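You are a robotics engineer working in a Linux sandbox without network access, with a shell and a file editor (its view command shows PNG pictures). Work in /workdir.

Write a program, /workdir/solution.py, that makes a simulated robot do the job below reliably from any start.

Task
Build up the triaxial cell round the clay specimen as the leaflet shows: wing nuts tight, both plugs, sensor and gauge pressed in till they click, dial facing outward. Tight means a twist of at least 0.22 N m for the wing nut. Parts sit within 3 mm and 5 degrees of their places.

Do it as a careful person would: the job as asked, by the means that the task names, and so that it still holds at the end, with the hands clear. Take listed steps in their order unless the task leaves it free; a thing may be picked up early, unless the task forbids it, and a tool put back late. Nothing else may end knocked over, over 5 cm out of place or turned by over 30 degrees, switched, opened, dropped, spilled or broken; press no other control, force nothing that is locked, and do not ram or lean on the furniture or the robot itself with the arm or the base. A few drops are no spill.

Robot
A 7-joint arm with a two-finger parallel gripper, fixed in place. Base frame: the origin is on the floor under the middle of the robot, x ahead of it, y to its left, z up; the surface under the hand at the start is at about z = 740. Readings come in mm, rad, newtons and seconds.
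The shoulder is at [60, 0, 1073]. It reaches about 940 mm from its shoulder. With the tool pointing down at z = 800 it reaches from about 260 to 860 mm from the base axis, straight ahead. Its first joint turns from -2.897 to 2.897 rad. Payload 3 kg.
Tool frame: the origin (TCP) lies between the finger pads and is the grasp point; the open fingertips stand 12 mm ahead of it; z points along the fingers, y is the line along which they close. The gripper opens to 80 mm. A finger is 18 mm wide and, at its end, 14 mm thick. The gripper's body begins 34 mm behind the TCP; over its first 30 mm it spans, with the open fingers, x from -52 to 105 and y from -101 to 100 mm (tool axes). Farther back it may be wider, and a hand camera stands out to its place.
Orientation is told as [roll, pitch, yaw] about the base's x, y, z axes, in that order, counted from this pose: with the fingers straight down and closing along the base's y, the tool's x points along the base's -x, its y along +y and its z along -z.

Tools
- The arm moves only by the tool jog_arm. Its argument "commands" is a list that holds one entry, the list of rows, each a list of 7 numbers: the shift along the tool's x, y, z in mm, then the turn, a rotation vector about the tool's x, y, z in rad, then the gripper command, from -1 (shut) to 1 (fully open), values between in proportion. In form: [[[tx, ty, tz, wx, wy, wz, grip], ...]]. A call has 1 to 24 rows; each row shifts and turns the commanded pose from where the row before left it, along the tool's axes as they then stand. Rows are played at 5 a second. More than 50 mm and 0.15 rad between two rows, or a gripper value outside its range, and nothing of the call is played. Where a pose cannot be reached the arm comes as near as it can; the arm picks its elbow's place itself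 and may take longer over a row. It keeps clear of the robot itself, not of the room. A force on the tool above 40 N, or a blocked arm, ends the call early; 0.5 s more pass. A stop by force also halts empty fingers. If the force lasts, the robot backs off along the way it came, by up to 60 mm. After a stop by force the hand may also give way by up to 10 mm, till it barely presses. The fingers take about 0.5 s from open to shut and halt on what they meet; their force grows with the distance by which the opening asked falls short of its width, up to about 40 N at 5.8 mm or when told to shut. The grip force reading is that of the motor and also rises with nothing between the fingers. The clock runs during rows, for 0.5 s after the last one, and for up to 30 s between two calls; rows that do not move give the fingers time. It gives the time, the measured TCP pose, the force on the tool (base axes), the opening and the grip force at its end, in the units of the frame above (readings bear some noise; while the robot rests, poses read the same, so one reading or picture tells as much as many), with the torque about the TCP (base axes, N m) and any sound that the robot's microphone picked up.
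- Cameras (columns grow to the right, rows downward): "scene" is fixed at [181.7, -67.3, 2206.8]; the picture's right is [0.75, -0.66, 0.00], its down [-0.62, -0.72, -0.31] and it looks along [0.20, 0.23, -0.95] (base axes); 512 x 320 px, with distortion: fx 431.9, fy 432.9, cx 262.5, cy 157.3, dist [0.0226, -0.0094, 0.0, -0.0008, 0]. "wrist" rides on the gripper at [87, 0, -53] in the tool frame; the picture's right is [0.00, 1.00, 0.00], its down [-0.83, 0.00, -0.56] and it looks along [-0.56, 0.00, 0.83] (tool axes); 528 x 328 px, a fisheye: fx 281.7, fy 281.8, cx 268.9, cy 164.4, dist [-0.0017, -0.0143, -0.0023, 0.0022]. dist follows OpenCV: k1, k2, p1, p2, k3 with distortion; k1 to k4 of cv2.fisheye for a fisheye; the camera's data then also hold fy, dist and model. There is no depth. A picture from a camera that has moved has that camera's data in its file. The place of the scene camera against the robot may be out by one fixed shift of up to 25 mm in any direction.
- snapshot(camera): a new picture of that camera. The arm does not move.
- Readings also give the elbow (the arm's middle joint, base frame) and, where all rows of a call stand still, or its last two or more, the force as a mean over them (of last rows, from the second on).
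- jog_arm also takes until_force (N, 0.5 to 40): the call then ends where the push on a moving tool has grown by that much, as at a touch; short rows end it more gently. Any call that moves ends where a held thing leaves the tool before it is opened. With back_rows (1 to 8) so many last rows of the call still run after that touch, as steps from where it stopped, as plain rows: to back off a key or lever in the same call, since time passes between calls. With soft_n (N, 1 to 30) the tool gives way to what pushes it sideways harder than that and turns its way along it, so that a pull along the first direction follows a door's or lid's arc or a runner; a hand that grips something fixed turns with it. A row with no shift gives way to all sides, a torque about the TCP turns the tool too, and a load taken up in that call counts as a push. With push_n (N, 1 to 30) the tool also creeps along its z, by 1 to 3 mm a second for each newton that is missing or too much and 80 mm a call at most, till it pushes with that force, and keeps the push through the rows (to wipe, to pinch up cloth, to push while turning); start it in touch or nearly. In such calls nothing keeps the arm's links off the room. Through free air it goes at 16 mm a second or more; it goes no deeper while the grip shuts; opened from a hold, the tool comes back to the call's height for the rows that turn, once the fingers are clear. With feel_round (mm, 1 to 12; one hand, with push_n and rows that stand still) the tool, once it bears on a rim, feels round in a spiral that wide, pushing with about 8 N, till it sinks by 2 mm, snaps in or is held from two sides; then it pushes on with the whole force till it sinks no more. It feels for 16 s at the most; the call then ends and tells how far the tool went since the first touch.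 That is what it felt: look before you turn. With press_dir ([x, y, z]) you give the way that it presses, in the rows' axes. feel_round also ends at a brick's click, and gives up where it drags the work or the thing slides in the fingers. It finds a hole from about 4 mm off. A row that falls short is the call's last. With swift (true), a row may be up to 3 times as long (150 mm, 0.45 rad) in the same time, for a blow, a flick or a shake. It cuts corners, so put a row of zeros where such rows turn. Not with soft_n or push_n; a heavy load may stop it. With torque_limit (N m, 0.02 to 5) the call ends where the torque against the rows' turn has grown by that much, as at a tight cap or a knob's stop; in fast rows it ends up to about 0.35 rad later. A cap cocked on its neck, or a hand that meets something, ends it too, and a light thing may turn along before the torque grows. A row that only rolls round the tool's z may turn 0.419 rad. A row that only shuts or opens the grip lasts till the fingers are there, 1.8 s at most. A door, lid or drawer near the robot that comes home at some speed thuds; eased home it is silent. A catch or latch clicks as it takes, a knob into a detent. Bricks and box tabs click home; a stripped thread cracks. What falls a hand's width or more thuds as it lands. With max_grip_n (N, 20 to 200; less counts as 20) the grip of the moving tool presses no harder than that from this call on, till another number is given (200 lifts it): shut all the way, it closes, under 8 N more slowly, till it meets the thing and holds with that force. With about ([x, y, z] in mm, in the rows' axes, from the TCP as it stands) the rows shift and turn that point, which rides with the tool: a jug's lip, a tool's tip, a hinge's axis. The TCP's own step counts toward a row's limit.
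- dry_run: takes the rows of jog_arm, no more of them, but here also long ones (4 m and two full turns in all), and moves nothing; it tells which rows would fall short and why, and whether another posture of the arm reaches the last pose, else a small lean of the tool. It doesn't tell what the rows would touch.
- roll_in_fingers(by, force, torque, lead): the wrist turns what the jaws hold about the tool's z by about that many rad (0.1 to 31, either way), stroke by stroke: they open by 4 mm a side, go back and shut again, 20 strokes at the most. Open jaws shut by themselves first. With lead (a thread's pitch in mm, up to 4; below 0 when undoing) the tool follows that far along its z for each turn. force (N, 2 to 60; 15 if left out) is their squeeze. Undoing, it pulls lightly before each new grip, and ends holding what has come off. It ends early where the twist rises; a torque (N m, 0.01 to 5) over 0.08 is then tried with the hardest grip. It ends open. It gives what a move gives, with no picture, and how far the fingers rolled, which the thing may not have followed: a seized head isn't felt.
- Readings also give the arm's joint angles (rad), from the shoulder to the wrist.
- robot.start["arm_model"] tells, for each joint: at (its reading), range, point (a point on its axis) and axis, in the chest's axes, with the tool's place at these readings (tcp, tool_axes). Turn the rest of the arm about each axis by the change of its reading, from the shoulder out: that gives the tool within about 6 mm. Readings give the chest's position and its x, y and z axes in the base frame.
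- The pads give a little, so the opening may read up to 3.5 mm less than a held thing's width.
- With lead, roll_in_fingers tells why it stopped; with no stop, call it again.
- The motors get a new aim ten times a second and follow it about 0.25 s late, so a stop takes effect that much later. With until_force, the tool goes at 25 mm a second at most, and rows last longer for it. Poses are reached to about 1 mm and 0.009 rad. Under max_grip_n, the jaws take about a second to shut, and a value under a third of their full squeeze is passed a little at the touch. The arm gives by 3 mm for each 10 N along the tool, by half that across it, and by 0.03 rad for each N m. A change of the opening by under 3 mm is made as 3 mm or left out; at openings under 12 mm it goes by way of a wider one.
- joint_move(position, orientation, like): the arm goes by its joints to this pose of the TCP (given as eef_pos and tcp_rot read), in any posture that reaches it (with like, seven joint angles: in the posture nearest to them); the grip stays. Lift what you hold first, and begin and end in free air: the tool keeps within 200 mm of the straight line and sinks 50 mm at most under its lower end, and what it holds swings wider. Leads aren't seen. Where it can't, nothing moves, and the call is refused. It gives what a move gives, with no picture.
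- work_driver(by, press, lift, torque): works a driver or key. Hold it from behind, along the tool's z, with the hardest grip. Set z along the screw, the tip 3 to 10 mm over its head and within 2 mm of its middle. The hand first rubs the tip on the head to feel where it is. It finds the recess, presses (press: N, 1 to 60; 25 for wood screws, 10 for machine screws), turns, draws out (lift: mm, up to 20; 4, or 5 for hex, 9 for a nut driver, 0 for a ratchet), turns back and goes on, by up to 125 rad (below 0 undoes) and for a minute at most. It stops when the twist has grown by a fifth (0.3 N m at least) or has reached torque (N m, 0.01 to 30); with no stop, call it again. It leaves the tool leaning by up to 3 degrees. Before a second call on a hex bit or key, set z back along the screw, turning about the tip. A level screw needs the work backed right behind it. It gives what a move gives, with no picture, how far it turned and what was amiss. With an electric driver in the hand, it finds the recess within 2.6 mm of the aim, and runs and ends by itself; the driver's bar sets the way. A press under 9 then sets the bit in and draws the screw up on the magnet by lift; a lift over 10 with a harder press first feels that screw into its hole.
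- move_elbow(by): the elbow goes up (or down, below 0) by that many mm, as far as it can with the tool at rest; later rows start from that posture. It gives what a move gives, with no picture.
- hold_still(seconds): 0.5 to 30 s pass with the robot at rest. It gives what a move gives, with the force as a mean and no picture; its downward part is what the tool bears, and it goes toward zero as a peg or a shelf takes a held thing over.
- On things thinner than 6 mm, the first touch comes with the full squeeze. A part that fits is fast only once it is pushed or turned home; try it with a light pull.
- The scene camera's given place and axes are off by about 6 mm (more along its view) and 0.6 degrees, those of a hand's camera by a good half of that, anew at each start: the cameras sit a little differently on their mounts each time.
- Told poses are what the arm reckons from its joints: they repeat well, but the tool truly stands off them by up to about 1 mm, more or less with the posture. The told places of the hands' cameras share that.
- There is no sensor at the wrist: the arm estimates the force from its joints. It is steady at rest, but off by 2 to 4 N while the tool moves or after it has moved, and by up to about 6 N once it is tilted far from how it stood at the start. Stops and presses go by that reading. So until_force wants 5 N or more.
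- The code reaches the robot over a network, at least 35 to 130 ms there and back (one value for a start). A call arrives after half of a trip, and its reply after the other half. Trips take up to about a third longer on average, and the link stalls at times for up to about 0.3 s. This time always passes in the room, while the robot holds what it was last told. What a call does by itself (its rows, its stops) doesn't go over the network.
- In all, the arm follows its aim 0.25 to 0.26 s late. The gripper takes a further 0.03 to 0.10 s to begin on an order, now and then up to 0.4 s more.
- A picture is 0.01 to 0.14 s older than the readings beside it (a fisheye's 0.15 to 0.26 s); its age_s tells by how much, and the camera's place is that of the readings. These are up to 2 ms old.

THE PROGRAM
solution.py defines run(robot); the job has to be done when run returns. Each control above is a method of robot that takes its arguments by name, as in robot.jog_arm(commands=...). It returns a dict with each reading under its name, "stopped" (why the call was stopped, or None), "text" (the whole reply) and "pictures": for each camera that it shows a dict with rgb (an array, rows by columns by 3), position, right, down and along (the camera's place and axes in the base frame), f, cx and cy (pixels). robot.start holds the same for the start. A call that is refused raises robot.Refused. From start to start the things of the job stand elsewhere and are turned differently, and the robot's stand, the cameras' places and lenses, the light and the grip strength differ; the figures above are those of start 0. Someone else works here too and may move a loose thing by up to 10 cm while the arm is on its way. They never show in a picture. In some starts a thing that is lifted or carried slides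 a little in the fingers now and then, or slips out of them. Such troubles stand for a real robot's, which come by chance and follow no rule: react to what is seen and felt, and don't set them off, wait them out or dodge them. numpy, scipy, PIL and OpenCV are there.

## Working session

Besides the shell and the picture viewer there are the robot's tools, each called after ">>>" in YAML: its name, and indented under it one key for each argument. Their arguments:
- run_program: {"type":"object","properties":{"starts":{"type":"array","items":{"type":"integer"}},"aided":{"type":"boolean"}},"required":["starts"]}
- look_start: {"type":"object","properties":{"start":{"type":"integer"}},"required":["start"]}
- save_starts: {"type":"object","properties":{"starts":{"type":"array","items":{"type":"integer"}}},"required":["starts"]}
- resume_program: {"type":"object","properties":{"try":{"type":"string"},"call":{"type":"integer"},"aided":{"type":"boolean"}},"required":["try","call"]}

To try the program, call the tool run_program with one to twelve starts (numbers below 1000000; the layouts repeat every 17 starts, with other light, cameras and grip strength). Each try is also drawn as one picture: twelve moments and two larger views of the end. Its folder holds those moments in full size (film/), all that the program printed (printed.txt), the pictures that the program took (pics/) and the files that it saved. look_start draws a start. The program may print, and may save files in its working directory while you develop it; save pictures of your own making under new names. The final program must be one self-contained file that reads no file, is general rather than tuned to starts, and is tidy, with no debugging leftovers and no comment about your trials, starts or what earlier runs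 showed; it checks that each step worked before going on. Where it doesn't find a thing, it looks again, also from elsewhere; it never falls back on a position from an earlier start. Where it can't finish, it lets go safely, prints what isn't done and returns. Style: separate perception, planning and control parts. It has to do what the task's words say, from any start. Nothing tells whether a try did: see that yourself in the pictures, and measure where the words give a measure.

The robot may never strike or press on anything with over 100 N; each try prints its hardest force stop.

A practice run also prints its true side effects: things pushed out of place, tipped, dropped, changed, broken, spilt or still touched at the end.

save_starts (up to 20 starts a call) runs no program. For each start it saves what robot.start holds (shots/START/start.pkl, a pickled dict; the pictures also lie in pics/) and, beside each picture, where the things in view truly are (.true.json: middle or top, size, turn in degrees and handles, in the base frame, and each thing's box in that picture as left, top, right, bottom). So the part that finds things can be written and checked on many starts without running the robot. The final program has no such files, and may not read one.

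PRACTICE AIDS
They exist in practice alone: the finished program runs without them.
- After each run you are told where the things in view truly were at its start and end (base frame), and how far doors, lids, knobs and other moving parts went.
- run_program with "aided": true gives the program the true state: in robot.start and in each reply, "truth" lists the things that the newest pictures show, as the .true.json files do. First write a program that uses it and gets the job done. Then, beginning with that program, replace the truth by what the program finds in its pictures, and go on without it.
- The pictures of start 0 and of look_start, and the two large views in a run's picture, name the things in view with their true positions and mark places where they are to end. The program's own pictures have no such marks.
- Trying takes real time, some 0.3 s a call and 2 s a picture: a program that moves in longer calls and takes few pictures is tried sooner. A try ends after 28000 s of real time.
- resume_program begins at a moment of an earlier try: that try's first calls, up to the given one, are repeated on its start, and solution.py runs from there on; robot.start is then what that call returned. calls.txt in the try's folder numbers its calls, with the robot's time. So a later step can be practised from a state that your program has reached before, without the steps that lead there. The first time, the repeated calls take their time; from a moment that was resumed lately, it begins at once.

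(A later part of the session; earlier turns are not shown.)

```bash
cd /workdir && cat src/s34_search.py src/s36_bench.py
```

```text
# ============================================================================
# Perception, 3: finding things
# ============================================================================

def lying(axis_height, roll=0.0):
    return shift(z=axis_height) @ ON_ITS_BACK @ turn_z(roll)


class Rest:
    """A way in which a kind of thing rests, and its look from above at the height where it shows best."""

    def __init__(self, kind, pose, level, headings=1, turns=1, cell=2.4):
        self.kind, self.level, self.cell = kind, level, cell
        self.headings = np.arange(headings) * 2 * math.pi / headings
        self.turns = np.arange(turns) * 2 * math.pi / turns if turns >= headings else np.linspace(-1, 1, turns) * math.pi / headings
        eye = apply(inverse(pose), (0.1, 0.2, 5000))
        (points, tangents), (spots, paints) = SHAPES[kind].outline(eye), SHAPES[kind].coat(eye)
        points, tangents, spots = apply(pose, points), tangents @ pose[:3, :3].T, apply(pose, spots)
        near = (np.abs(points[:, 2] - level) < 5 * cell) & (np.abs(tangents[:, 2]) < 0.9)
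        anchor = (points[near].min(0) + points[near].max(0)) * (0.5, 0.5, 0)
        self.pose, self.points = frame(-anchor) @ pose, points[near] - anchor
        self.normals = unit(np.cross(tangents[near], UP))
        near = np.abs(spots[:, 2] - level) < 5 * cell
        self.spots = {paint: spots[near & (paints == paint)] - anchor for paint in sorted(set(paints[near]))}
        self.size = float(np.hypot(*self.points[:, :2].T).max())

    def kernel(self, points, weights):
        half = int(self.size / self.cell) + 2
        kernel = np.zeros((2 * half + 1, 2 * half + 1), np.float32)
        cells = np.clip(np.rint(points[:, :2] / self.cell).astype(int) + half, 0, 2 * half)
        np.add.at(kernel, (cells[:, 1], cells[:, 0]), weights)
        return kernel

    def merit(self, plan, yaw):
        """For each cell of the plan, how well the thing would fit there with this heading."""
        spin = turn_z(yaw)
        points, ways = apply(spin, self.points), doubled(apply(spin, self.normals)) / len(self.points)
        layers = [(plan.edges[k], self.kernel(points, ways[:, k])) for k in (0, 1)]
        layers += [(plan.busy, self.kernel(points, 0.3 / len(points)))] * (self.kind == "nut")
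        total = sum(len(spots) ** 0.25 for spots in self.spots.values())
        layers += [(plan.painted(paint), self.kernel(apply(spin, spots), 0.5 * len(spots) ** -0.75 / total))
                   for paint, spots in self.spots.items()]
        return sum(cv2.filter2D(layer, -1, kernel, borderType=cv2.BORDER_CONSTANT) for layer, kernel in layers)

    def candidates(self, plan, centre, reach, count):
        """The thing at its likeliest places on the plan."""
        allowed, things = plan.seen & (np.linalg.norm(plan.places - centre[:2], axis=-1) < reach), []
        allowed &= np.linalg.norm(plan.places, axis=-1) > 270
        places, merits = plan.places[allowed], np.array([self.merit(plan, yaw)[allowed] for yaw in self.headings])
        best = merits.max(0)
        least = max(0.03, 0.3 * best.max(initial=0))
        while len(things) < count and best.max(initial=0) > least:
            k = best.argmax()
            things.append(Thing(self.kind, shift(*places[k], TABLE_Z) @ turn_z(self.headings[merits[:, k].argmax()]) @ self.pose))
            best[np.linalg.norm(places - places[k], axis=1) < self.size + 4] = -1
        return things


LEVEL = np.eye(4)
WORK_AREA = (-100, -1000), (1150, 1000)
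RESTS = [Rest("base", LEVEL, 22, 60, 5, 4.5), Rest("leaflet", LEVEL, 6, 72, 7, 7.0), Rest("head", LEVEL, 22, 7, 48, 4.5),
         Rest("tray", LEVEL, 6, 48, 5, 4.5), Rest("rack", LEVEL, 22, 60, 5, 4.5),
         Rest("ring", shift(z=RAIL_TOP), 22), Rest("ring", LEVEL, 6), Rest("disc", shift(z=RAIL_TOP), 22), Rest("disc", LEVEL, 6),
         Rest("wall", LEVEL, WALL_HEIGHT), Rest("wall", LEVEL, 0), Rest("specimen", LEVEL, 75), Rest("cap", LEVEL, 22),
         Rest("gauge", lying(11), 22, 12, 30), Rest("gauge", lying(11, math.pi), 22, 12, 30), Rest("holder", LEVEL, 12),
         Rest("sensor", lying(11), 12, 7, 24), Rest("red plug", lying(9.5), 12, 3, 18), Rest("vent plug", lying(8), 12, 3, 18),
         Rest("nut", lying(9.5), 12, 16, 24), Rest("nut", LEVEL, 12, 7, 14), Rest("ram", LEVEL, 75)]


class Plan:
    """Pictures laid together as a view from above, which is true for whatever lies at one height."""

    def __init__(self, pictures, known, window, level, cell):
        self.corner, self.cell = np.array(window[0], float), cell
        columns, rows = 8 * np.ceil(np.subtract(window[1], window[0]) / (8 * cell)).astype(int)
        coarse = np.mgrid[-4.5:rows + 8:8, -4.5:columns + 8:8][::-1].transpose(1, 2, 0) * cell + self.corner
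        coarse = np.dstack([coarse, np.full(coarse.shape[:2], TABLE_Z + level)])
        sums = np.zeros((rows, columns, 7), np.float32)
        for picture in pictures:
            sight, pixels = picture.eye - coarse, picture.project(coarse)
            worth = np.maximum(sight[..., 2], 0) ** 4 / (sight ** 2).sum(-1) ** 3 * 300 ** 2
            left, top, wide, high = cv2.boundingRect((picture.shows(pixels) & (worth > 0.03)).astype(np.uint8))
            if not wide:
                continue
            left, top, right, bottom = max(left - 2, 0), max(top - 2, 0), left + wide + 2, top + high + 2
            spread = np.dstack([pixels, worth])[top:bottom, left:right].astype(np.float32)
            x, y, worth = cv2.split(cv2.resize(spread, None, fx=8, fy=8)[8:-8, 8:-8])
            worth *= cv2.remap(uncovered(picture, known, level), x, y, cv2.INTER_NEAREST)
            tones, standout = (cv2.remap(image, x, y, cv2.INTER_LINEAR, borderMode=cv2.BORDER_REPLICATE)
                               for image in (picture.tones, picture.standout))
            layers = cv2.merge([edge_field(tones, picture.floor * 1.2), tones, standout, np.ones_like(worth)])
            sums[8 * top:8 * top + len(x), 8 * left:8 * left + x.shape[1]] += layers * worth[..., None]
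        self.seen = sums[..., 6] > 0.03
        self.places = np.mgrid[:rows, :columns][::-1].transpose(1, 2, 0) * cell + self.corner
        means = sums / np.maximum(sums[..., 6:], 0.03)
        self.edges = cv2.split(cv2.GaussianBlur(means[..., :2], (0, 0), 0.6))
        self.busy = cv2.magnitude(*self.edges)
        self.tints, self.paints = pictures[0].camera.tints(means[..., 2:5], means[..., 5]), {}

    def painted(self, paint):
        if paint not in self.paints:
            self.paints[paint] = (likeness(self.tints, paint) * self.seen).astype(np.float32)
        return self.paints[paint]


def uncovered(picture, things, level):
    """Which pixels show neither the hand nor one of these things, where it would hide what lies at this level."""
    covered = np.zeros_like(picture.free)
    for thing in things:
        for lump in thing.shape.lumps:
            points = apply(thing.pose, lump)
            seen = apply(inverse(picture.pose), points[points[:, 2] > TABLE_Z + level - 30])
            seen = seen[seen[:, 2] > 0.2 * np.linalg.norm(seen, axis=1)]
            if len(seen) > 2:
                pixels = np.rint(picture.camera.pixels(seen)).astype(np.int32)
                cv2.fillConvexPoly(covered, cv2.convexHull(pixels), 1)
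    return picture.free & (1 - cv2.dilate(covered, np.ones((5, 5), np.uint8)))


def overlap(a, b):
    """How deep two things would reach into each other."""
    if np.linalg.norm(a.middle - b.middle) > a.shape.size + b.shape.size:
        return 0.0
    if a.kind == b.kind and np.linalg.norm(a.middle - b.middle) < 0.7 * a.shape.size:
        return a.shape.size
    small, large = sorted((a, b), key=lambda thing: thing.shape.size)
    return -float(large.shape.distance(apply(inverse(large.pose) @ small.pose, small.shape.skin)).min())


def outside(things, places):
    """How far the places lie outside the part of the bench that the things take up."""
    if len(things) < 4:
        return np.zeros(places.shape[:-1])
    points = np.vstack([apply(thing.pose, thing.shape.skin) for thing in things])
    sides = ConvexHull(points[points[:, 2] < TABLE_Z + 25, :2]).equations
    return functools.reduce(np.maximum, (places[..., :2] @ side[:2] + side[2] for side in sides))


def window_round(centre, reach):
    return np.maximum(centre[:2] - reach, WORK_AREA[0]), np.minimum(centre[:2] + reach, WORK_AREA[1])


def search_ball(pictures, known, centre, reach):
    """The polished ball has no outline to speak of. It shows as a small, sharp glint with little round it."""
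    found, cell = [], 0.7 if reach < 50 else 1.5
    plan = Plan(pictures, known, window_round(centre, reach + 25), 9.7, cell)

    def mean(layer, radius, hole=0.0):
        kernel = disk(radius / cell).astype(np.float32)
        if hole:
            kernel -= np.pad(disk(hole / cell), (len(kernel) - len(disk(hole / cell))) // 2)
        return cv2.filter2D(layer.astype(np.float32), -1, kernel / kernel.sum())

    glint = plan.painted("steel") * np.clip(plan.tints[..., 1] / 0.1 + 1.5, 0, 1)
    core = mean(glint, 4.6)
    roundness = mean(plan.busy, 7) - np.hypot(*(mean(layer, 7) for layer in plan.edges))
    merit = np.sqrt(np.maximum(core * roundness, 0)) * np.exp(-2 * mean(plan.busy, 14, 10)) * mean(plan.seen, 11) ** 3
    merit *= np.linalg.norm(plan.places - centre[:2], axis=-1) < reach
    merit /= 1 + (np.maximum(outside(known, plan.places), 0) / 180) ** 2
    while len(found) < 3 and merit.max() > 0.05:
        near = np.linalg.norm(plan.places - plan.places[np.unravel_index(merit.argmax(), merit.shape)], axis=-1)
        place = np.average(plan.places[near < 6], axis=0, weights=np.maximum(core[near < 6] - 0.7 * core[near < 6].max(), 0))
        found.append((float(merit.max()), Thing("ball", shift(*place, TABLE_Z + 7))))
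        merit[near < 20] = 0
    return found


def search(kinds, pictures, known, centre, reach):
    """Everything within reach of the centre that may be of one of these kinds, with its merit, the likeliest first."""
    if kinds == ["ball"]:
        return search_ball(pictures, known, centre, reach)
    plans, found = {}, []
    window = window_round(centre, reach + max(SHAPES[kind].size for kind in kinds))
    for rest in RESTS:
        if rest.kind in kinds:
            key = rest.level, rest.cell
            plan = plans[key] = plans.get(key) or Plan(pictures, known, window, *key)
            for rough in rest.candidates(plan, centre, reach, 2 + 3 * kinds.count(rest.kind) + 4 * (len(rest.turns) < 9)):
                views = best_views(rough, pictures)
                if not views:
                    continue
                span = 4 + min(0.8 * rest.size, 18) * (len(rest.turns) > 1)
                for thing in comb(rough, views[:3], known, rest.turns, span, 0.5 + 0.55 * rest.cell, 1 + len(rest.turns) // 12):
                    if len(rest.turns) > 1:
                        thing = comb(thing, views[:3], known, np.diff(rest.turns[:2]) * np.linspace(-0.7, 0.7, 5), 3, 1)[0]
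                    settle(thing, views, known, reaches=(rest.cell + 0.6, 2, 1.5))
                    if all(overlap(thing, other) < 4 for other in known):
                        found.append((Evidence(thing, views, known).merit, thing))
    return sorted(found, key=lambda pair: -pair[0])
# ============================================================================
# Perception, 4: what is believed to be on the bench
# ============================================================================

# Things are looked for in rounds, plain ones first, so that they are not taken for the faint ones.
ROUNDS = [["base"], ["leaflet", "head", "rack", "ring", "tray"],
          ["disc", "disc", "specimen", "cap", "gauge", "sensor", "red plug", "vent plug", "holder"],
          ["wall", "nut", "nut", "nut", "nut"], ["ram"], ["ball"]]
LEAST_MERIT = {"leaflet": 0.5, "wall": 0.04, "ram": 0.08, "nut": 0.08}
FURNISHINGS = ("base", "leaflet", "rack", "tray")


def turn_to_vent(head, pictures):
    """The head looks the same after a quarter turn, but for its vent. Turns it so that the vent lies on a dark spot."""
    def darkness(pose):
        points = np.r_[VENT_PLACE, HEAD_TOP] + np.vstack([1.2 * circle(8), 5.5 * circle(8)])
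        depths = []
        for picture in pictures:
            pixels = picture.project(apply(pose, points))
            if picture.shows(pixels).all() and not head.shape.hides(points, apply(inverse(pose), picture.eye)).any():
                spot, round_it = sample(picture.tones, pixels)[:, 2].reshape(2, -1)
                depths.append(np.sort(round_it)[1] - spot.mean())
        return max(depths, default=0.1)
    head.pose = max((head.pose @ turn_z(k * math.pi / 2) for k in range(4)), key=darkness)


def add_details(thing, pictures, others):
    if thing.kind == "head":
        turn_to_vent(thing, pictures)
    if thing.kind in ("nut", "gauge") and not thing.upright:
        thing.pose = tilted(thing, pictures, others).pose


class Bench:
    """The things found so far, and the ways in which new pictures correct them."""

    def __init__(self, camera):
        self.camera, self.things, self.footprint, self.last_seen = camera, [], [], {}

    def all(self, kind):
        return [thing for thing in self.things if thing.kind == kind]

    def one(self, kind):
        return next(iter(self.all(kind)), None)

    def loose(self, kind):
        """Of the things of this kind that are not fitted yet, the one that showed best."""
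        return max((thing for thing in self.all(kind) if not thing.fitted), key=lambda thing: thing.merit, default=None)

    def besides(self, thing):
        return [other for other in self.things if other is not thing]

    def missing(self):
        kinds = sum(ROUNDS, [])
        for thing in self.things:
            kinds.remove(thing.kind)
        return kinds

    def find(self, kinds, pictures, centre, reach):
        """Looks for things of these kinds round the centre, and takes in those that are found."""
        for round_ in ROUNDS:
            wanted = [kind for kind in kinds if kind in round_]
            if not wanted:
                continue
            known = [thing for thing in self.things if thing.kind != "tray" or not {"disc", "ring"} & set(wanted)]
            for merit, thing in search(wanted, pictures, known, centre, reach):
                if (thing.kind in wanted and merit > LEAST_MERIT.get(thing.kind, 0.12)
                        and all(overlap(thing, other) < 4 for other in self.things)):
                    thing.merit = merit
                    add_details(thing, best_views(thing, pictures), self.things)
                    wanted.remove(thing.kind)
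                    self.things.append(thing)

    def lose(self, thing):
        self.things.remove(thing)
        self.last_seen[thing.kind] = thing.middle

    def surroundings(self, thing):
        """What a thing can hide behind, or cannot reach into. The tray carries things."""
        return [other for other in self.besides(thing) if other.kind != "tray" or thing.kind not in ("disc", "ring")]

    def move(self, thing, pose):
        """The cell moves as a whole with its base or its head, and whatever stands in the rack moves with the rack."""
        change, cell = pose @ inverse(thing.pose), thing.kind == "base" or thing.kind == "head" and thing.fitted
        for other in self.besides(thing):
            if cell and (other.fitted or other.kind == "base") or other.racked and thing.kind == "rack":
                other.pose = change @ other.pose
        thing.pose = pose

    def confirm(self, thing, pictures):
        """Corrects the pose of a thing that should be about where it was. Tells whether the pictures bear it out."""
        others = self.surroundings(thing)
        if thing.kind == "ball":
            trials = search_ball(pictures, others, thing.middle, 20)
        elif thing.kind == "nut" and thing.fitted:
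            self.confirm(self.one("head"), pictures)
            x, y = min((apply(self.one("head").pose, (*place, 0))[:2] for place in ROD_PLACES),
                       key=lambda place: np.linalg.norm(place - thing.pose[:2, 3]))
            trials = [Thing("nut", frame((x, y, thing.pose[2, 3]), thing.pose[:3, :3]) @ turn_z(angle))
                      for angle in np.radians(range(0, 180, 12))]
            trials = [(Evidence(settle(trial, pictures, others, ON_A_ROD), pictures, others).merit, trial) for trial in trials]
        else:
            trial = settle(Thing(thing.kind, thing.pose), pictures, others)
            trials = [(1.15 * Evidence(trial, pictures, others).merit, trial)]
            if thing.kind not in FURNISHINGS and not thing.fitted and not thing.racked and not thing.upright:
                trials += search([thing.kind], pictures, others, thing.middle, 20)
        merit, best = max(trials, key=lambda pair: pair[0], default=(0.0, thing))
        self.noted = merit
        if merit < 0.7 * LEAST_MERIT.get(thing.kind, 0.12):
            return False
        if thing.kind in ("nut", "gauge") and not best.leaning and not best.upright:
            best = tilted(best, pictures, others)
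        self.move(thing, best.pose)
        return True

    def calibrate_by_fingers(self, pictures):
        align_fingers(self.camera, pictures)
        calibrate(self.camera, pictures, [], [])

    def calibrate_by_base(self, finger_pictures, pictures):
        """Takes the bench's grey from round the base, and refines the camera's seat with the base's many edges."""
        base = self.one("base")
        spots = np.vstack([base.pose[:3, 3] + radius * circle(60) for radius in (160, 220)])
        greys = [sample(p.rgb, p.project(spots))[p.shows(p.project(spots))] for p in pictures]
        self.camera.grey = np.median(np.vstack(greys), axis=0).astype(np.float32)
        calibrate(self.camera, finger_pictures, [(base, best_views(base, pictures, 6))], self.things)

    def calibrate_by_all(self, finger_pictures, pictures):
        plain = [thing for thing in self.things if thing.kind in ("base", "head", "rack", "ring", "disc", "cap", "holder")]
        calibrate(self.camera, finger_pictures, [(t, best_views(t, pictures, 5)) for t in plain], self.things, (2.5, 2, 1.5))
```

```bash
cd /workdir && cat src/s40_arm.py src/s42_route.py src/s50_holds.py
```

```text
# ============================================================================
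# Planning, 1: the arm's kinematics and the room it needs
# ============================================================================

EASY_POSTURE = np.array([0.0, 0.15, 0.0, 2.05, 0.0, 0.95, 0.0])


def stacked(places, axes):
    poses = np.tile(np.eye(4), (len(places), 1, 1))
    poses[:, :3, 3], poses[:, :3, :3] = places, axes
    return poses


def lifted(poses, heights):
    return stacked(poses[:, :3, 3] + np.outer(heights, UP), poses[:, :3, :3])


class Kinematics:
    """Forward and inverse kinematics, for many joint sets at once, from the model that the robot tells."""

    def __init__(self, start):
        model = start["arm_model"]
        self.low, self.high = np.array(model["range"]).T
        points = np.array(model["point"] + [model["tcp"]]) + start["chest position"]
        axes, tool = unit(model["axis"]), np.array(model["tool_axes"]).T
        for k, angle in enumerate(model["at"]):
            back = turn(-angle * axes[k])[:3, :3]
            points[k + 1:] = (points[k + 1:] - points[k]) @ back.T + points[k]
            axes[k + 1:], tool = axes[k + 1:] @ back.T, back @ tool
        self.shoulder, self.steps, self.axes = points[0], np.diff(points, axis=0), axes
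        self.tool = Rotation.from_matrix(tool).as_matrix()
        self.spins = [np.cross(np.eye(3), axis) for axis in axes]

    def links(self, q):
        """For each joint its place and the axes of the link after it, and the place of the TCP."""
        place, axes = np.tile(self.shoulder, (len(q), 1)), np.eye(3)
        places, frames = [], []
        for k, spin in enumerate(self.spins):
            sin, cos = np.sin(q[:, k])[:, None, None], np.cos(q[:, k])[:, None, None]
            axes = axes @ (np.eye(3) + sin * spin + (1 - cos) * (spin @ spin))
            places.append(place)
            frames.append(axes)
            place = place + axes @ self.steps[k]
        return places, frames, place

    def forward(self, q):
        _, frames, tcp = self.links(np.atleast_2d(q))
        return stacked(tcp, frames[-1] @ self.tool)

    def wrist_frames(self, q):
        """The frames of the forearm and of the wrist, both at the sixth joint."""
        places, frames, _ = self.links(q)
        return [stacked(places[5], frames[k]) for k in (4, 5)]

    def azimuth(self, place):
        return heading(np.asarray(place) - self.shoulder)

    def radius(self, place):
        return float(np.linalg.norm((np.asarray(place) - self.shoulder)[:2]))

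    def around(self, azimuth, radius, z):
        return np.r_[self.shoulder[:2] + radius * np.array([math.cos(azimuth), math.sin(azimuth)]), z]

    def first_guesses(self, poses):
        wrist = poses[:, :3, 3] - 200 * poses[:, :3, 2] - self.shoulder
        q = np.tile(EASY_POSTURE, (len(poses), 1))
        q[:, 0] = np.arctan2(wrist[:, 1], wrist[:, 0])
        yaw = np.arctan2(-poses[:, 1, 0] - poses[:, 0, 1], poses[:, 1, 1] - poses[:, 0, 0])
        middle = (self.low[6] + self.high[6]) / 2
        q[:, 6] = np.clip(middle + wrap(q[:, 0] - yaw - middle), self.low[6] + 0.1, self.high[6] - 0.1)
        return q

    def reach(self, poses):
        """Joint angles with the elbow up, and how much room is left: below 0 the pose is out of reach."""
        poses = np.asarray(poses)
        guesses = self.first_guesses(poses)
        q, room = guesses.copy(), np.full(len(poses), -1.0)
        near = np.linalg.norm(poses[:, :3, 3] - 207 * poses[:, :3, 2] - self.shoulder, axis=1) < 810
        for twist in (0.0, -1.4, 1.4):
            open_ = np.flatnonzero(near & (room < 0.15))
            if len(open_):
                found, left = self.solve(poses[open_], guesses[open_] + twist * np.array([0, 0, 0, 0, 1, 0, -0.8]))
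                better = left > room[open_]
                q[open_[better]], room[open_[better]] = found[better], left[better]
        return q, room

    def solve(self, poses, seeds, rounds=30, elbow_pull=0.3):
        poses = np.asarray(poses)
        q = np.array(np.broadcast_to(seeds, (len(poses), 7)), float)
        for step in range(rounds):
            places, frames, tcp = self.links(q)
            twist = Rotation.from_matrix(poses[:, :3, :3] @ np.swapaxes(frames[-1] @ self.tool, 1, 2)).as_rotvec()
            miss = np.c_[(poses[:, :3, 3] - tcp) / 400, twist]
            axes = np.stack([axes @ axis for axes, axis in zip(frames, self.axes)], 1)
            J = np.swapaxes(np.concatenate([np.cross(axes, tcp[:, None] - np.stack(places, 1)) / 400, axes], 2), 1, 2)
            wish = np.clip(self.low + 0.3 - q, 0, None) - np.clip(q - self.high + 0.3, 0, None)
            wish[:, 2] -= elbow_pull * q[:, 2]
            wish *= step < rounds - 6
            pull = np.linalg.solve(J @ np.swapaxes(J, 1, 2) + 1e-3 * np.eye(6), miss[..., None] - J @ wish[..., None])
            move = wish + (np.swapaxes(J, 1, 2) @ pull)[..., 0]
            q = np.clip(q + move / np.maximum(1, np.abs(move).max(1, keepdims=True) / 0.4), self.low, self.high)
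        room = np.minimum(np.minimum(q - self.low, self.high - q).min(1) - 0.04, q[:, 3] - 0.6)
        return q, np.where(np.abs(miss).max(1) < 2e-3, room, -1.0)


class Space:
    """The bench as a map of heights, one cell a millimetre. Where the hand has room, it can also rise freely."""

    MARGINS = (1, 2, 4, 7, 12, 20)
    EXTREMES = np.array([(110.0, 0, -70), (0, 104, -60), (0, -104, -60), (0, 0, 0), (-53, 0, -70), (0, 0, -200)])

    def __init__(self, kinematics, things, headroom):
        """On its way the hand stays over the headroom, in case something is not where it is thought to be."""
        self.kinematics, self.headroom = kinematics, headroom
        points = np.vstack([apply(thing.pose, thing.shape.skin) for thing in things] + [[(500, 0, TABLE_Z)]])
        self.corner = np.floor(points[:, :2].min(0)) - 30
        cells = np.rint(points[:, :2] - self.corner).astype(int)
        heights = np.zeros(cells.max(0) + 30, np.float32)
        np.maximum.at(heights, (cells[:, 0], cells[:, 1]), (points[:, 2] - TABLE_Z).astype(np.float32))
        heights = cv2.morphologyEx(heights, cv2.MORPH_CLOSE, np.ones((5, 5), np.uint8))
        self.maps, grown = {}, 0
        for margin in self.MARGINS:
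            self.maps[margin] = heights = cv2.dilate(heights, disk(margin - grown))
            grown = margin

    def lack(self, poses, points, margin, least=0.0):
        """How far each pose must rise for its points to stand over everything within the margin of them."""
        heights, lacks = self.maps[margin], []
        for chunk in np.array_split(np.asarray(poses, np.float32).reshape(-1, 4, 4), 1 + len(poses) // 100):
            x, y, z = np.swapaxes(chunk[:, :3, :3] @ points.T.astype(np.float32) + chunk[:, :3, 3:], 0, 1)
            rows = np.clip(x - np.float32(self.corner[0] - 0.5), 0, heights.shape[0] - 1).astype(np.intp)
            columns = np.clip(y - np.float32(self.corner[1] - 0.5), 0, heights.shape[1] - 1).astype(np.intp)
            lacks.append((np.maximum(heights[rows, columns], least) - z).max(1, initial=-np.inf) + TABLE_Z)
        return np.concatenate(lacks)

    def arm_lack(self, q):
        forearm, wrist = self.kinematics.wrist_frames(q)
        return np.maximum(self.lack(forearm, FOREARM_POINTS, 12), self.lack(wrist, WRIST_POINTS, 12))

    def crowds_robot(self, poses):
        offsets = (poses[:, :2, :3] @ self.EXTREMES.T + poses[:, :2, 3:]) - self.kinematics.shoulder[:2, None]
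        return np.linalg.norm(offsets, axis=1).min(1) < 190

    def grade(self, poses, fingers):
        """From 0, where the hand would touch something, to 4, where it has ample room."""
        grades, left = np.zeros(len(poses), int), np.flatnonzero(~self.crowds_robot(poses))
        for grade, (near, far) in enumerate(((1, 4), (2, 4), (4, 7), (7, 12)), 1):
            left = left[self.lack(poses[left], fingers, near) < 0.0]
            left = left[self.lack(poses[left], HAND_POINTS, far) < -1.5 * grade]
            grades[left] = grade
        return grades

    def cruise_lack(self, poses, carried):
        """How far the poses must rise for the hand to travel safely. The points of fingers and load are carried."""
        return np.maximum(0, self.lack(poses, np.vstack([HAND_POINTS, carried]), 20, self.headroom) + 15)
# ============================================================================
# Planning, 2: ways through the air, and places to look from
# ============================================================================

def upper_hull(values):
    """The least concave run of values that nowhere lies under these."""
    corners = [0]
    while corners[-1] < len(values) - 1:
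        last = corners[-1]
        slopes = (values[last + 1:] - values[last]) / np.arange(1, len(values) - last)
        corners.append(last + 1 + int(slopes.argmax()))
    return np.interp(np.arange(len(values)), corners, values[corners])


def routes(space, joints, start, goal, carried):
    """Ways from the start up, over everything on the bench and down to the goal: the most direct one first."""
    kinematics = space.kinematics
    ends = [q[0] for q, room in (kinematics.reach([goal]), kinematics.solve([goal], joints, 40)) if room[0] > -0.5]
    for end, pull in itertools.product(ends, (0.0, 0.4, 0.8)):
        count = 3 + int(max(np.abs(end - joints).max() / 0.07, gap(start, goal)[0] / 15) + 20 * pull)
        shares = np.linspace(0, 1, count)[:, None]
        q = joints + shares * (end - joints)
        q[:, 1:6] += pull * np.sin(math.pi * shares) * (EASY_POSTURE[1:6] - q[:, 1:6])
        poses = kinematics.forward(q)
        poses[0], poses[-1] = start, goal
        heights = upper_hull(poses[:, 2, 3] + np.maximum(space.cruise_lack(poses, carried), space.arm_lack(q) + 20))
        poses = lifted(poses, heights - poses[:, 2, 3])
        if kinematics.solve(poses, q)[1].min() > -0.2 and not space.crowds_robot(poses[2:-2]).any():
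            yield [*poses, goal]


def ring_of_views(kinematics, azimuths, radius, lean):
    """High views that sweep over the bench, clear of anything that may stand on it."""
    return [tool_pose(kinematics.around(azimuth, radius, TABLE_Z + 290), azimuth, lean)
            for azimuth in azimuths if abs(azimuth) < math.radians(101)]


def close_view(space, spot, side=0.0):
    """A low view down on the spot, or None. The camera is on the robot's side of it, or that much to one side."""
    kinematics = space.kinematics
    azimuth, radius = kinematics.azimuth(spot), kinematics.radius(spot)
    place = kinematics.around(azimuth, np.clip(radius, 330, 760), spot[2] + 110)
    lean = float(np.clip((radius - 730) / 350, 0, 0.5))
    swings = np.array([0, -0.5, 0.5, -1.0, 1.0])
    poses = np.array([tool_pose(place, azimuth, lean) @ turn_z(side + swing) for swing in swings])
    rises = space.cruise_lack(poses, finger_points(80))
    poses = lifted(poses, rises)
    fine = (kinematics.reach(poses)[1] > 0.05) & ~space.crowds_robot(poses)
    return poses[np.where(fine, rises + 25 * np.abs(swings), np.inf).argmin()] if fine.any() else None


def tour(spots, start, apart=85.0):
    """A few places such that each spot is near one of them, in an order that makes a short way."""
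    spots, stops = np.array(spots), []
    while len(spots):
        near = np.linalg.norm(spots[:, None, :2] - spots[:, :2], axis=2) < apart
        group = near[near.sum(1).argmax()]
        stops.append(spots[group].mean(0))
        spots = spots[~group]
    ordered = [start]
    while stops:
        ordered.append(stops.pop(int(np.argmin([np.linalg.norm(stop - ordered[-1]) for stop in stops]))))
    return ordered[1:]
# ============================================================================
# Planning, 3: ways to hold each part
# ============================================================================

CLOSING_ALONG_X = turn_z(math.pi / 2) @ FINGERS_DOWN
TIP_ROOM = 1.0

# For each part: the opening on it, the height of the fingertips over its foot, and the height of its axis when it lies.
GRIPS = {"ring": (64.3, 1.2, None), "disc": (38.0, 1.0, None), "specimen": (38.0, 52.0, 19.0), "cap": (38.0, 2.8, 19.0),
         "ball": (14.0, -5.6, None), "wall": (66.3, 129.8, None), "head": (32.0, 20.8, None), "nut": (45.6, 3.0, 9.5),
         "ram": (22.0, 56.0, 11.0), "vent plug": (16.0, 9.5, 8.0), "red plug": (19.0, 14.0, 9.5),
         "sensor": (22.0, 34.0, 11.0), "gauge": (50.0, 39.5, 11.0)}
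HELD_FROM_INSIDE = {"ring": 70.0, "wall": 80.0}
GENTLE = {"specimen": 20.0, "ball": 20.0}


class Hold:
    """The tool's pose in a part's frame, and the opening that the fingers have on the part.

    Only an exact hold fixes the part well enough to put it into something.
    """

    def __init__(self, kind, pose, width, exact, cost):
        self.kind, self.pose, self.width, self.exact, self.cost = kind, pose, width, exact, cost

    def slack(self, spare):
        """The opening that leaves so much room to the part."""
        return self.width - 1.4 * spare if self.kind in HELD_FROM_INSIDE else min(80.0, self.width + spare)

    def takes(self, width):
        """Whether this reading of the opening fits the hold. The pads give a little."""
        return -4 < width - self.width < 2 if self.exact else 4 < width < self.width + 4

    def clears(self, shape):
        fingers = shape.distance(apply(self.pose, finger_points(self.slack(6))))
        return fingers.min() > 1 and shape.distance(apply(self.pose, HAND_POINTS)).min() > 3


def tip_drop(lean):
    """How far the lowest corner of a fingertip lies under the TCP."""
    return TIP_AHEAD * abs(math.cos(lean)) + 8.8 * abs(math.sin(lean))


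def pinches(kind, centre, lean, width, exact=True, cost=0.0):
    """A pinch along the x of the centre's frame, leaning from its z toward its -y, with the camera on either side."""
    return [Hold(kind, centre @ turn_x(lean) @ CLOSING_ALONG_X @ turn_z(flip), width, exact, cost) for flip in (0, math.pi)]


def standing_holds(kind):
    width, tips, _ = GRIPS[kind]
    holds = []
    for lean in np.radians((0, 8, 16, 24, 32, 40, 50)[:4 if kind in HELD_FROM_INSIDE else 7]):
        cost = 6 * lean ** 2
        if kind == "nut":
            holds += pinches(kind, shift(z=2 + tip_drop(lean)) @ turn_z(math.pi / 2), lean, 19.0, lean == 0, cost)
        else:
            holds += pinches(kind, shift(z=tips + tip_drop(lean)), lean, width, cost=cost)
    return holds


def over_the_bench(kind, tilt):
    """How far the TCP stays over the axis of a lying part, for the fingertips to clear the bench."""
    return max(0.0, tip_drop(tilt) + TIP_ROOM - GRIPS[kind][2])


def lying_holds(kind, rises=(0.0,)):
    """Holds across a part that lies with its -y upward."""
    width, tips, _ = GRIPS[kind]
    holds = []
    for tilt, rise in itertools.product(np.radians((-50, -40, -30, -15, 0, 15, 30, 40, 50)), rises):
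        lean, cost = math.pi / 2 + tilt, 1.0 + 2.5 * rise + abs(tilt)
        above = shift(y=-over_the_bench(kind, tilt) - rise)
        if kind == "gauge":
            for about in np.radians(range(-90, 90, 30)):
                holds += pinches(kind, above @ shift(z=53.6) @ turn_y(about), lean, width, cost=cost + 3 * abs(about))
        elif kind == "nut":
            holds += pinches(kind, above @ shift(z=18), lean, width, False, cost)
        else:
            holds += pinches(kind, above @ shift(z=tips + tip_drop(lean)), lean, width, cost=cost)
    return holds


@functools.cache
def makeshift_holds(kind):
    """Rough holds from all sides of a lying part, for want of room: wherever the pads would bear against each other."""
    shape, holds = SHAPES[kind], []
    skin = cloud(shape.hull, 1.0)
    for about, tilt in itertools.product(np.radians(range(0, 180, 15)), np.radians(range(-45, 46, 15))):
        for side in np.arange(-5, 6) * max(4.0, shape.size / 6):
            centre = shift(0, -over_the_bench(kind, tilt), shape.middle[2]) @ turn_y(about) @ shift(z=side)
            points = apply(inverse(centre @ turn_x(math.pi / 2 + tilt) @ CLOSING_ALONG_X), skin)
            narrow, met, wide = (points[(np.abs(points[:, 0]) < 9 + more) & (points[:, 2] < TIP_AHEAD + more)] for more in (-2, 0, 2))
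            if len(narrow) < 50:
                continue
            low, high = met[:, 1].min(), met[:, 1].max()
            left, right = met[met[:, 1] < low + 0.3, ::2], met[met[:, 1] > high - 0.3, ::2]
            skew = np.linalg.norm(left[:, None] - right, axis=2).min() / (high - low)
            steep = np.ptp(wide[:, 1]) - np.ptp(narrow[:, 1])
            if skew < 0.4 and steep < 3.2 and 6 < high - low < 72:
                cost = 4 + 15 * skew + 2 * steep + abs(tilt) + 0.1 * abs(side)
                holds += pinches(kind, centre @ shift(-(low + high) / 2), math.pi / 2 + tilt, round(high - low), False, cost)
    return holds


def spun(holds, change, exact=True):
    return [Hold(hold.kind, change @ hold.pose, hold.width, hold.exact and exact, hold.cost) for hold in holds]


def levelled(part):
    """The pose that a lying part would have if it did not lean on anything, turned about where it is pinched."""
    up = part.pose[:3, 1] * np.sign(part.pose[2, 1])
    pivot = frame(apply(part.pose, (0, 0, 53.6 if part.kind == "gauge" else 17.5)))
    pose = pivot @ turn(unit(np.cross(up, UP)) * angle_between(up, UP)) @ inverse(pivot) @ part.pose
    return raised(pose, TABLE_Z + GRIPS[part.kind][2] - pose[2, 3])


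def holds_for(part):
    """The usual holds for the part and the makeshift ones, as far as only the fingers' pads meet it."""
    kind, usual, makeshift = part.kind, standing_holds(part.kind), []
    if GRIPS[kind][2]:
        usual += lying_holds(kind, (0.0, 2.5, 5.0) if part.leaning and kind == "gauge" else (0.0,))
        makeshift += [] if part.upright else makeshift_holds(kind)
    if kind in ("nut", "gauge"):
        usual, makeshift = usual + spun(usual, turn_z(math.pi)), makeshift + spun(makeshift, turn_z(math.pi))
        if part.leaning:
            level = inverse(part.pose) @ levelled(part)
            usual += spun(lying_holds(kind), level, False) + spun(lying_holds(kind), level @ turn_z(math.pi), False)
            makeshift = spun(makeshift, level)
    if kind == "head":
        usual = [hold for angle in np.radians(range(0, 360, 15)) for hold in spun(usual, turn_z(angle))]
    return [hold for hold in usual if hold.clears(part.shape)], makeshift
```

```bash
cd /workdir && cat src/s52_plan.py src/s60_control.py
```

```text
# ============================================================================
# Planning, 4: the leaflet's steps, and the transfers that bring a part to its seat
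# ============================================================================

class Seat:
    """A part's place on its host, the way it goes in, and how far over that place it is let go."""

    def __init__(self, name, kind, host, place, way, release=0.0):
        self.name, self.kind, self.host, self.place, self.way, self.release = name, kind, host, place, way, release
        self.part = None

    def pose(self, bench):
        return bench.one(self.host).pose @ shift(*self.place)


def leaflet_seats():
    specimen, upper_disc, cap = PEDESTAL_TOP + DISC_THICK + np.cumsum([0, 76, DISC_THICK])
    wall = PLATE_TOP + RING_THICK
    head = wall + WALL_HEIGHT - HEAD_UNDER
    return [Seat("sealing ring", "ring", "base", (0, 0, PLATE_TOP), "set", 12.0),
            Seat("lower disc", "disc", "base", (0, 0, PEDESTAL_TOP), "set"),
            Seat("specimen", "specimen", "base", (0, 0, specimen), "set"),
            Seat("upper disc", "disc", "base", (0, 0, upper_disc), "set"),
            Seat("loading cap", "cap", "base", (0, 0, cap), "set"),
            Seat("ball", "ball", "base", (0, 0, cap + 23), "drop", 3.5),
            Seat("cell wall", "wall", "base", (0, 0, wall), "slide"),
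            Seat("cell head", "head", "base", (0, 0, head), "slide"),
            *[Seat(f"wing nut {k + 1}", "nut", "head", (*place, HEAD_TOP), "screw", 7.0) for k, place in enumerate(ROD_PLACES)],
            Seat("vent plug", "vent plug", "head", (*VENT_PLACE, HEAD_TOP - 8), "press"),
            Seat("loading ram", "ram", "head", (0, 0, cap + 30 - head), "slide"),
            *[Seat(kind, kind, "base", (*place, PORT_TOP - 11), "press") for kind, place in PORT_PLACES.items()]]


ANY_SPIN = [turn_z(angle) for angle in np.radians(range(0, 360, 15))]
HALF_TURNS = ANY_SPIN[::12]
TOPPLING = [shift(z=9.5 * abs(math.sin(tilt))) @ turn_x(tilt) @ spin for tilt in (0.0, -0.22, 0.22) for spin in HALF_TURNS]
RACKED = {"vent plug": (3.5, 8.0), "red plug": (4.5, 11.0), "sensor": (4.5, 11.0), "gauge": (4.5, 11.0), "ram": (6.4, 20.0)}
SPARES = ((11.0, 0.0), (6.0, 4.0))
CRAMPED = np.array([np.inf, 12.0, 5.0, 1.5, 0.0])


class Stand:
    """A pose in which a part can be left, the spins about its z that make no difference, and the way it gets there."""

    def __init__(self, pose, spins, way="set", host=None, cost=0.0):
        self.pose, self.spins, self.way, self.host, self.cost = pose, spins, way, host, cost


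def own_spins(kind, pose):
    if kind in ("head", "gauge"):
        return [LEVEL]
    return HALF_TURNS if kind == "nut" or abs(pose[2, 2]) < 0.5 else ANY_SPIN


def respun(part, like):
    """Of the poses in which the part would look the same, the one that is nearest to the given one."""
    spins = own_spins(part.kind, part.pose)
    if spins is ANY_SPIN:
        spins = [turn_z(heading(part.pose[:3, :3].T @ like[:3, 0]))]
    return min((part.pose @ spin for spin in spins), key=lambda pose: gap(pose, like)[1])


class Transfer:
    """One pick and place. For each end: the part's pose, spun to suit the hold, and the opening of the free fingers."""

    def __init__(self, hold, start, stand, end, cost):
        self.hold, self.stand, self.cost = hold, stand, cost
        (self.start, self.start_opening), (self.end, self.end_opening) = start, end


class Planner:
    """Finds the cheapest chain of transfers for a part, by way of free places on the bench and holes in the rack."""

    def __init__(self, space, bench, part):
        self.space, self.bench, self.part = space, bench, part
        self.start = Stand(part.pose, own_spins(part.kind, part.pose))
        usual, self.holds = holds_for(part)
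        if self.holds:
            self.rate([self.start])
            fair = [self.holds[k] for k in np.argsort(self.start.arrivals)[:60] if np.isfinite(self.start.arrivals[k])]
            usual += [hold for hold in fair if hold.clears(part.shape)][:24]
        self.holds = usual

    def free_spots(self, count=4):
        """Open places on the bench that are in easy reach and not far from the part."""
        kinematics, others = self.space.kinematics, self.bench.besides(self.part)
        spots = np.mgrid[0:900:15, -900:900:15, TABLE_Z:TABLE_Z + 1].reshape(3, -1).T
        radii = np.linalg.norm(spots[:, :2] - kinematics.shoulder[:2], axis=1)
        keep = (radii > 330) & (radii < 760) & (outside(self.bench.footprint, spots) < -0.7 * self.part.shape.size)
        spots, radii, room = spots[keep], radii[keep], np.inf
        for other in others:
            points = apply(other.pose, other.shape.skin[::3])
            apart = np.linalg.norm(spots[:, None, :2] - points[:, :2], axis=2) - np.maximum(points[:, 2] - TABLE_Z - 25, 0) / 2
            room = np.minimum(room, apart.min(1) - self.part.shape.size)
        costs = 0.1 * np.maximum(70 - room, 0) + np.abs(radii - 540) / 120
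        costs += np.linalg.norm(spots - self.part.middle, axis=1) / 300 + np.where(room < 8, np.inf, 0)
        chosen = []
        while len(chosen) < count and np.isfinite(costs.min(initial=np.inf)):
            chosen.append((spots[costs.argmin()], 0.3 * costs.min()))
            costs[np.linalg.norm(spots - chosen[-1][0], axis=1) < 70] = np.inf
        return chosen

    def bench_stands(self):
        kind, stands = self.part.kind, []
        rests = [shift(z=-SHAPES[kind].skin[:, 2].min())] * (kind not in RACKED)
        if kind in RACKED and kind != "ram" or kind == "nut":
            rests += [lying(GRIPS[kind][2], roll) for roll in (0, math.pi)[:1 + (kind == "gauge")]]
        if self.part.leaning:
            rests.append(raised(self.part.pose, -apply(self.part.pose, self.part.shape.skin)[:, 2].min()))
        for (spot, cost), rest in itertools.product(self.free_spots(), rests):
            middle = apply(rest, SHAPES[kind].middle) * (1, 1, 0)
            spins = TOPPLING if kind == "nut" and rest[2, 2] > 0.9 else own_spins(kind, rest)
            stands += [Stand(frame(spot) @ yaw @ frame(-middle) @ rest, spins, cost=cost)
                       for yaw in ([LEVEL] if spins is ANY_SPIN else ANY_SPIN[::2])]
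        return stands

    def rack_stands(self):
        kind, rack = self.part.kind, self.bench.one("rack")
        if kind not in RACKED or rack is None:
            return []
        stands = [Stand(rack.pose @ shift(x, 0, RACK_TOP - RACKED[kind][1]) @ yaw, own_spins(kind, LEVEL), "slide", rack, 4.0)
                  for x, radius in RACK_HOLES if radius == RACKED[kind][0] for yaw in (ANY_SPIN if kind == "gauge" else [LEVEL])]
        others = [other for other in self.bench.besides(self.part) if other is not rack]
        return [stand for stand in stands if all(overlap(Thing(kind, stand.pose), other) < 0.01 for other in others)]

    def ease(self, tools, holds):
        """For each tool pose, how hard it is for hand and arm to work there, and the opening that suits it."""
        space, costs, openings = self.space, np.full(len(tools), np.inf), np.zeros(len(tools))
        widths = np.array([hold.width for hold in holds])
        fine = (tools[:, 2, 2] < 0.1) & (np.linalg.norm(tools[:, :3, 3] - 207 * tools[:, :3, 2] - space.kinematics.shoulder, axis=1) < 810)
        for width, (spare, extra) in itertools.product(set(widths), SPARES):
            chosen = np.flatnonzero(fine & (widths == width) & (costs > extra))
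            if len(chosen):
                opening = holds[chosen[0]].slack(spare)
                cost = extra + CRAMPED[space.grade(tools[chosen], np.vstack([finger_points(opening), finger_points(width)]))]
                openings[chosen[cost < costs[chosen]]] = opening
                costs[chosen] = np.minimum(costs[chosen], cost)
        chosen = np.flatnonzero(np.isfinite(costs))
        if len(chosen):
            q, room = space.kinematics.reach(tools[chosen])
            rises = space.cruise_lack(tools[chosen], finger_points(80)) + self.part.shape.size
            room = np.minimum(room, space.kinematics.solve(lifted(tools[chosen], rises), q, 15)[1])
            azimuths = np.abs(q[:, 0])
            costs[chosen] += 25 * np.maximum(0.35 - room, 0) + 10 * np.maximum(azimuths - 1.6, 0) + 0.4 * np.abs(q[:, 4])
            costs[chosen[(room < 0.02) | (space.arm_lack(q) > -5)]] = np.inf
        return costs, openings

    def rate(self, stands):
        """For each stand and hold: the cost of working there, and the spin and the opening that go with it."""
        spins = [stand.pose @ np.array(stand.spins) for stand in stands]
        poses = np.array([hold.pose for hold in self.holds])
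        tools = (np.concatenate(spins)[:, None] @ poses).reshape(-1, 4, 4)
        costs, openings = (values.reshape(-1, len(poses)) for values in self.ease(tools, self.holds * (len(tools) // len(poses))))
        first, columns = 0, np.arange(len(poses))
        for stand, choices in zip(stands, spins):
            best = first + costs[first:first + len(choices)].argmin(0)
            stand.costs, stand.ends = costs[best, columns], list(zip(choices[best - first], openings[best, columns]))
            stand.arrivals = stand.costs + [hold.cost for hold in self.holds] + stand.cost + 12
            stand.arrivals[[stand.host is not None and not hold.exact for hold in self.holds]] = np.inf
            first += len(choices)

    def upright_hold(self):
        """The easiest exact hold on the part where it is, with the part's pose and the opening that go with it."""
        self.rate([self.start])
        k = np.argmin(np.where([hold.exact and hold.cost == 0 for hold in self.holds], self.start.costs, np.inf))
        return self.holds[k], *self.start.ends[k]

    def first_transfer(self, goal=None, shunned=()):
        """The first transfer on the way to the goal, or to any other place if there is no goal. None if there is none."""
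        start = self.start
        self.rate([start] + [goal] * bool(goal))
        for tool in shunned:
            start.costs = start.costs + [15 * (gap(pose @ hold.pose, tool)[1] < 0.4) for hold, (pose, _) in zip(self.holds, start.ends)]
        stands, further = [goal] * bool(goal), [0.0] * bool(goal)
        if not goal or (start.costs + goal.arrivals).min() > 26:
            stops = self.bench_stands() + self.rack_stands()
            if stops:
                self.rate(stops)
                stands, further = stands + stops, further + list(self.remaining(stops, goal))
        if not stands:
            return None
        totals = start.costs + np.array([stand.arrivals + cost for stand, cost in zip(stands, further)])
        k, h = np.unravel_index(totals.argmin(), totals.shape)
        return Transfer(self.holds[h], start.ends[h], stands[k], stands[k].ends[h], totals[k, h]) if np.isfinite(totals[k, h]) else None

    @staticmethod
    def remaining(stops, goal):
        """For each stop, the cost of the rest of the way: by one more transfer or up to three."""
        if not goal:
            return np.zeros(len(stops))
        costs, arrivals = np.array([stop.costs for stop in stops]), np.array([stop.arrivals for stop in stops])
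        rest = (costs + goal.arrivals).min(1)
        for _ in range(2):
            rest = np.minimum(rest, (costs + (arrivals + rest[:, None]).min(0)).min(1))
        return rest


def goal_of(seat, bench):
    spins = [LEVEL] if seat.kind in ("head", "gauge") else ANY_SPIN
    return Stand(raised(seat.pose(bench), seat.release), spins, seat.way, bench.one(seat.host))
# ============================================================================
# Control, 1: moving the hand and working the fingers
# ============================================================================

class Trouble(Exception):
    """A step did not go as meant."""


class Unreachable(Trouble):
    """The arm cannot get to a pose."""


class Slipped(Trouble):
    """What the fingers held has left them."""


class Arm:
    """Turns wishes about the tool's pose into calls on the robot, and keeps the last reading."""

    def __init__(self, robot):
        self.robot, self.reading = robot, robot.start
        self.aim, self.opening, self.heard = self.pose, 80.0, ""

    @property
    def pose(self):
        return pose_of(self.reading)

    @property
    def joints(self):
        return np.array(self.reading["joint angles"])

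    @property
    def width(self):
        return self.reading["width"]

    def call(self, name, **arguments):
        self.reading = getattr(self.robot, name)(**arguments)
        self.heard += self.reading["text"]
        return self.reading

    def rows(self, steps):
        return [[*map(float, step[:3, 3]), *map(float, turn_vector(step)), self.opening / 40 - 1] for step in steps]

    def can_follow(self, poses):
        """Asks the robot whether it would reach all these poses, one after the other."""
        poses = [self.aim, poses[0], *poses[1:-2:1 + len(poses) // 20], *poses[-2:]]
        try:
            reply = self.robot.dry_run(commands=[self.rows(inverse(a) @ b for a, b in zip(poses, poses[1:]))])
        except self.robot.Refused:
            return False
        return "would fall short" not in reply

    def take_posture(self, pose, joints):
        try:
            self.call("joint_move", position=pose[:3, 3].tolist(), orientation=orientation_of(pose).tolist(),
                      like=joints.tolist())
        except self.robot.Refused as refusal:
            raise Unreachable("the arm has no posture for that pose") from refusal
        self.aim = self.pose

    def jog(self, steps, **options):
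        """Plays relative steps, each a frame in the tool's axes. Tells whether something stopped them."""
        rows, stopped = self.rows(steps), False
        for first in range(0, len(rows), 24):
            reading = self.call("jog_arm", commands=[rows[first:first + 24]], **options)
            stopped = bool(reading["stopped"]) or "out of reach" in reading["text"]
            if stopped:
                break
        self._track(functools.reduce(np.matmul, steps, self.aim), stopped)
        if "left the tool" in self.reading["text"]:
            raise Slipped("the part slipped out of the fingers")
        return stopped

    def _track(self, end, stopped):
        """Reckons where the commanded pose lies now. The readings scatter about it, so they only draw it along."""
        measured = self.pose
        if stopped:
            way = unit(end[:3, 3] - self.aim[:3, 3])
            end = frame(self.aim[:3, 3] + way * (way @ (measured[:3, 3] - self.aim[:3, 3])), end[:3, :3])
        distance, angle = gap(end, measured)
        self.aim = frame(between(end, measured, 1.0 if distance > 1.5 else 0.2)[:3, 3],
                         between(end, measured, 1.0 if angle > 0.012 else 0.1)[:3, :3])

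    def follow(self, goals, pace=45.0, **options):
        """Goes through the poses in straight lines, gently at both ends. Tells whether something stopped it."""
        corners = [self.aim] + list(goals)
        lengths = [max(distance, 330 * angle, 1e-3) for distance, angle in map(gap, corners, corners[1:])]
        marks = np.cumsum([0] + lengths)
        done, stride, poses = 0.0, min(pace, 8.0), corners[:1]
        while done < marks[-1] - 1e-6:
            left = marks[-1] - done
            stride = min(pace, 1.6 * stride, max(6.0, 0.6 * left))
            done = min(marks[-1], done + stride)
            k = min(len(lengths), int(np.searchsorted(marks, done - 1e-9))) - 1
            poses.append(between(corners[k], corners[k + 1], (done - marks[k]) / lengths[k]))
        return self.jog([inverse(a) @ b for a, b in zip(poses, poses[1:])], **options)

    def move(self, *goals, pace=45.0):
        """A move through free air, which must arrive."""
        stopped = self.follow(goals, pace)
        distance, angle = gap(self.pose, goals[-1])
        if stopped or distance > 8 or angle > 0.05:
            raise Trouble("the arm did not arrive")

    def feel(self, goal, force=5.0, pace=3.0):
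        """Goes toward the goal till the tool meets something. Tells whether it did."""
        return self.follow([goal], pace, until_force=force)

    def rest(self, seconds=0.5):
        return self.call("hold_still", seconds=seconds)

    def set_fingers(self, opening, force=200.0):
        self.opening = float(np.clip(opening, 0, 80))
        self.jog([np.eye(4)] * 3, max_grip_n=force)
        return self.width
```

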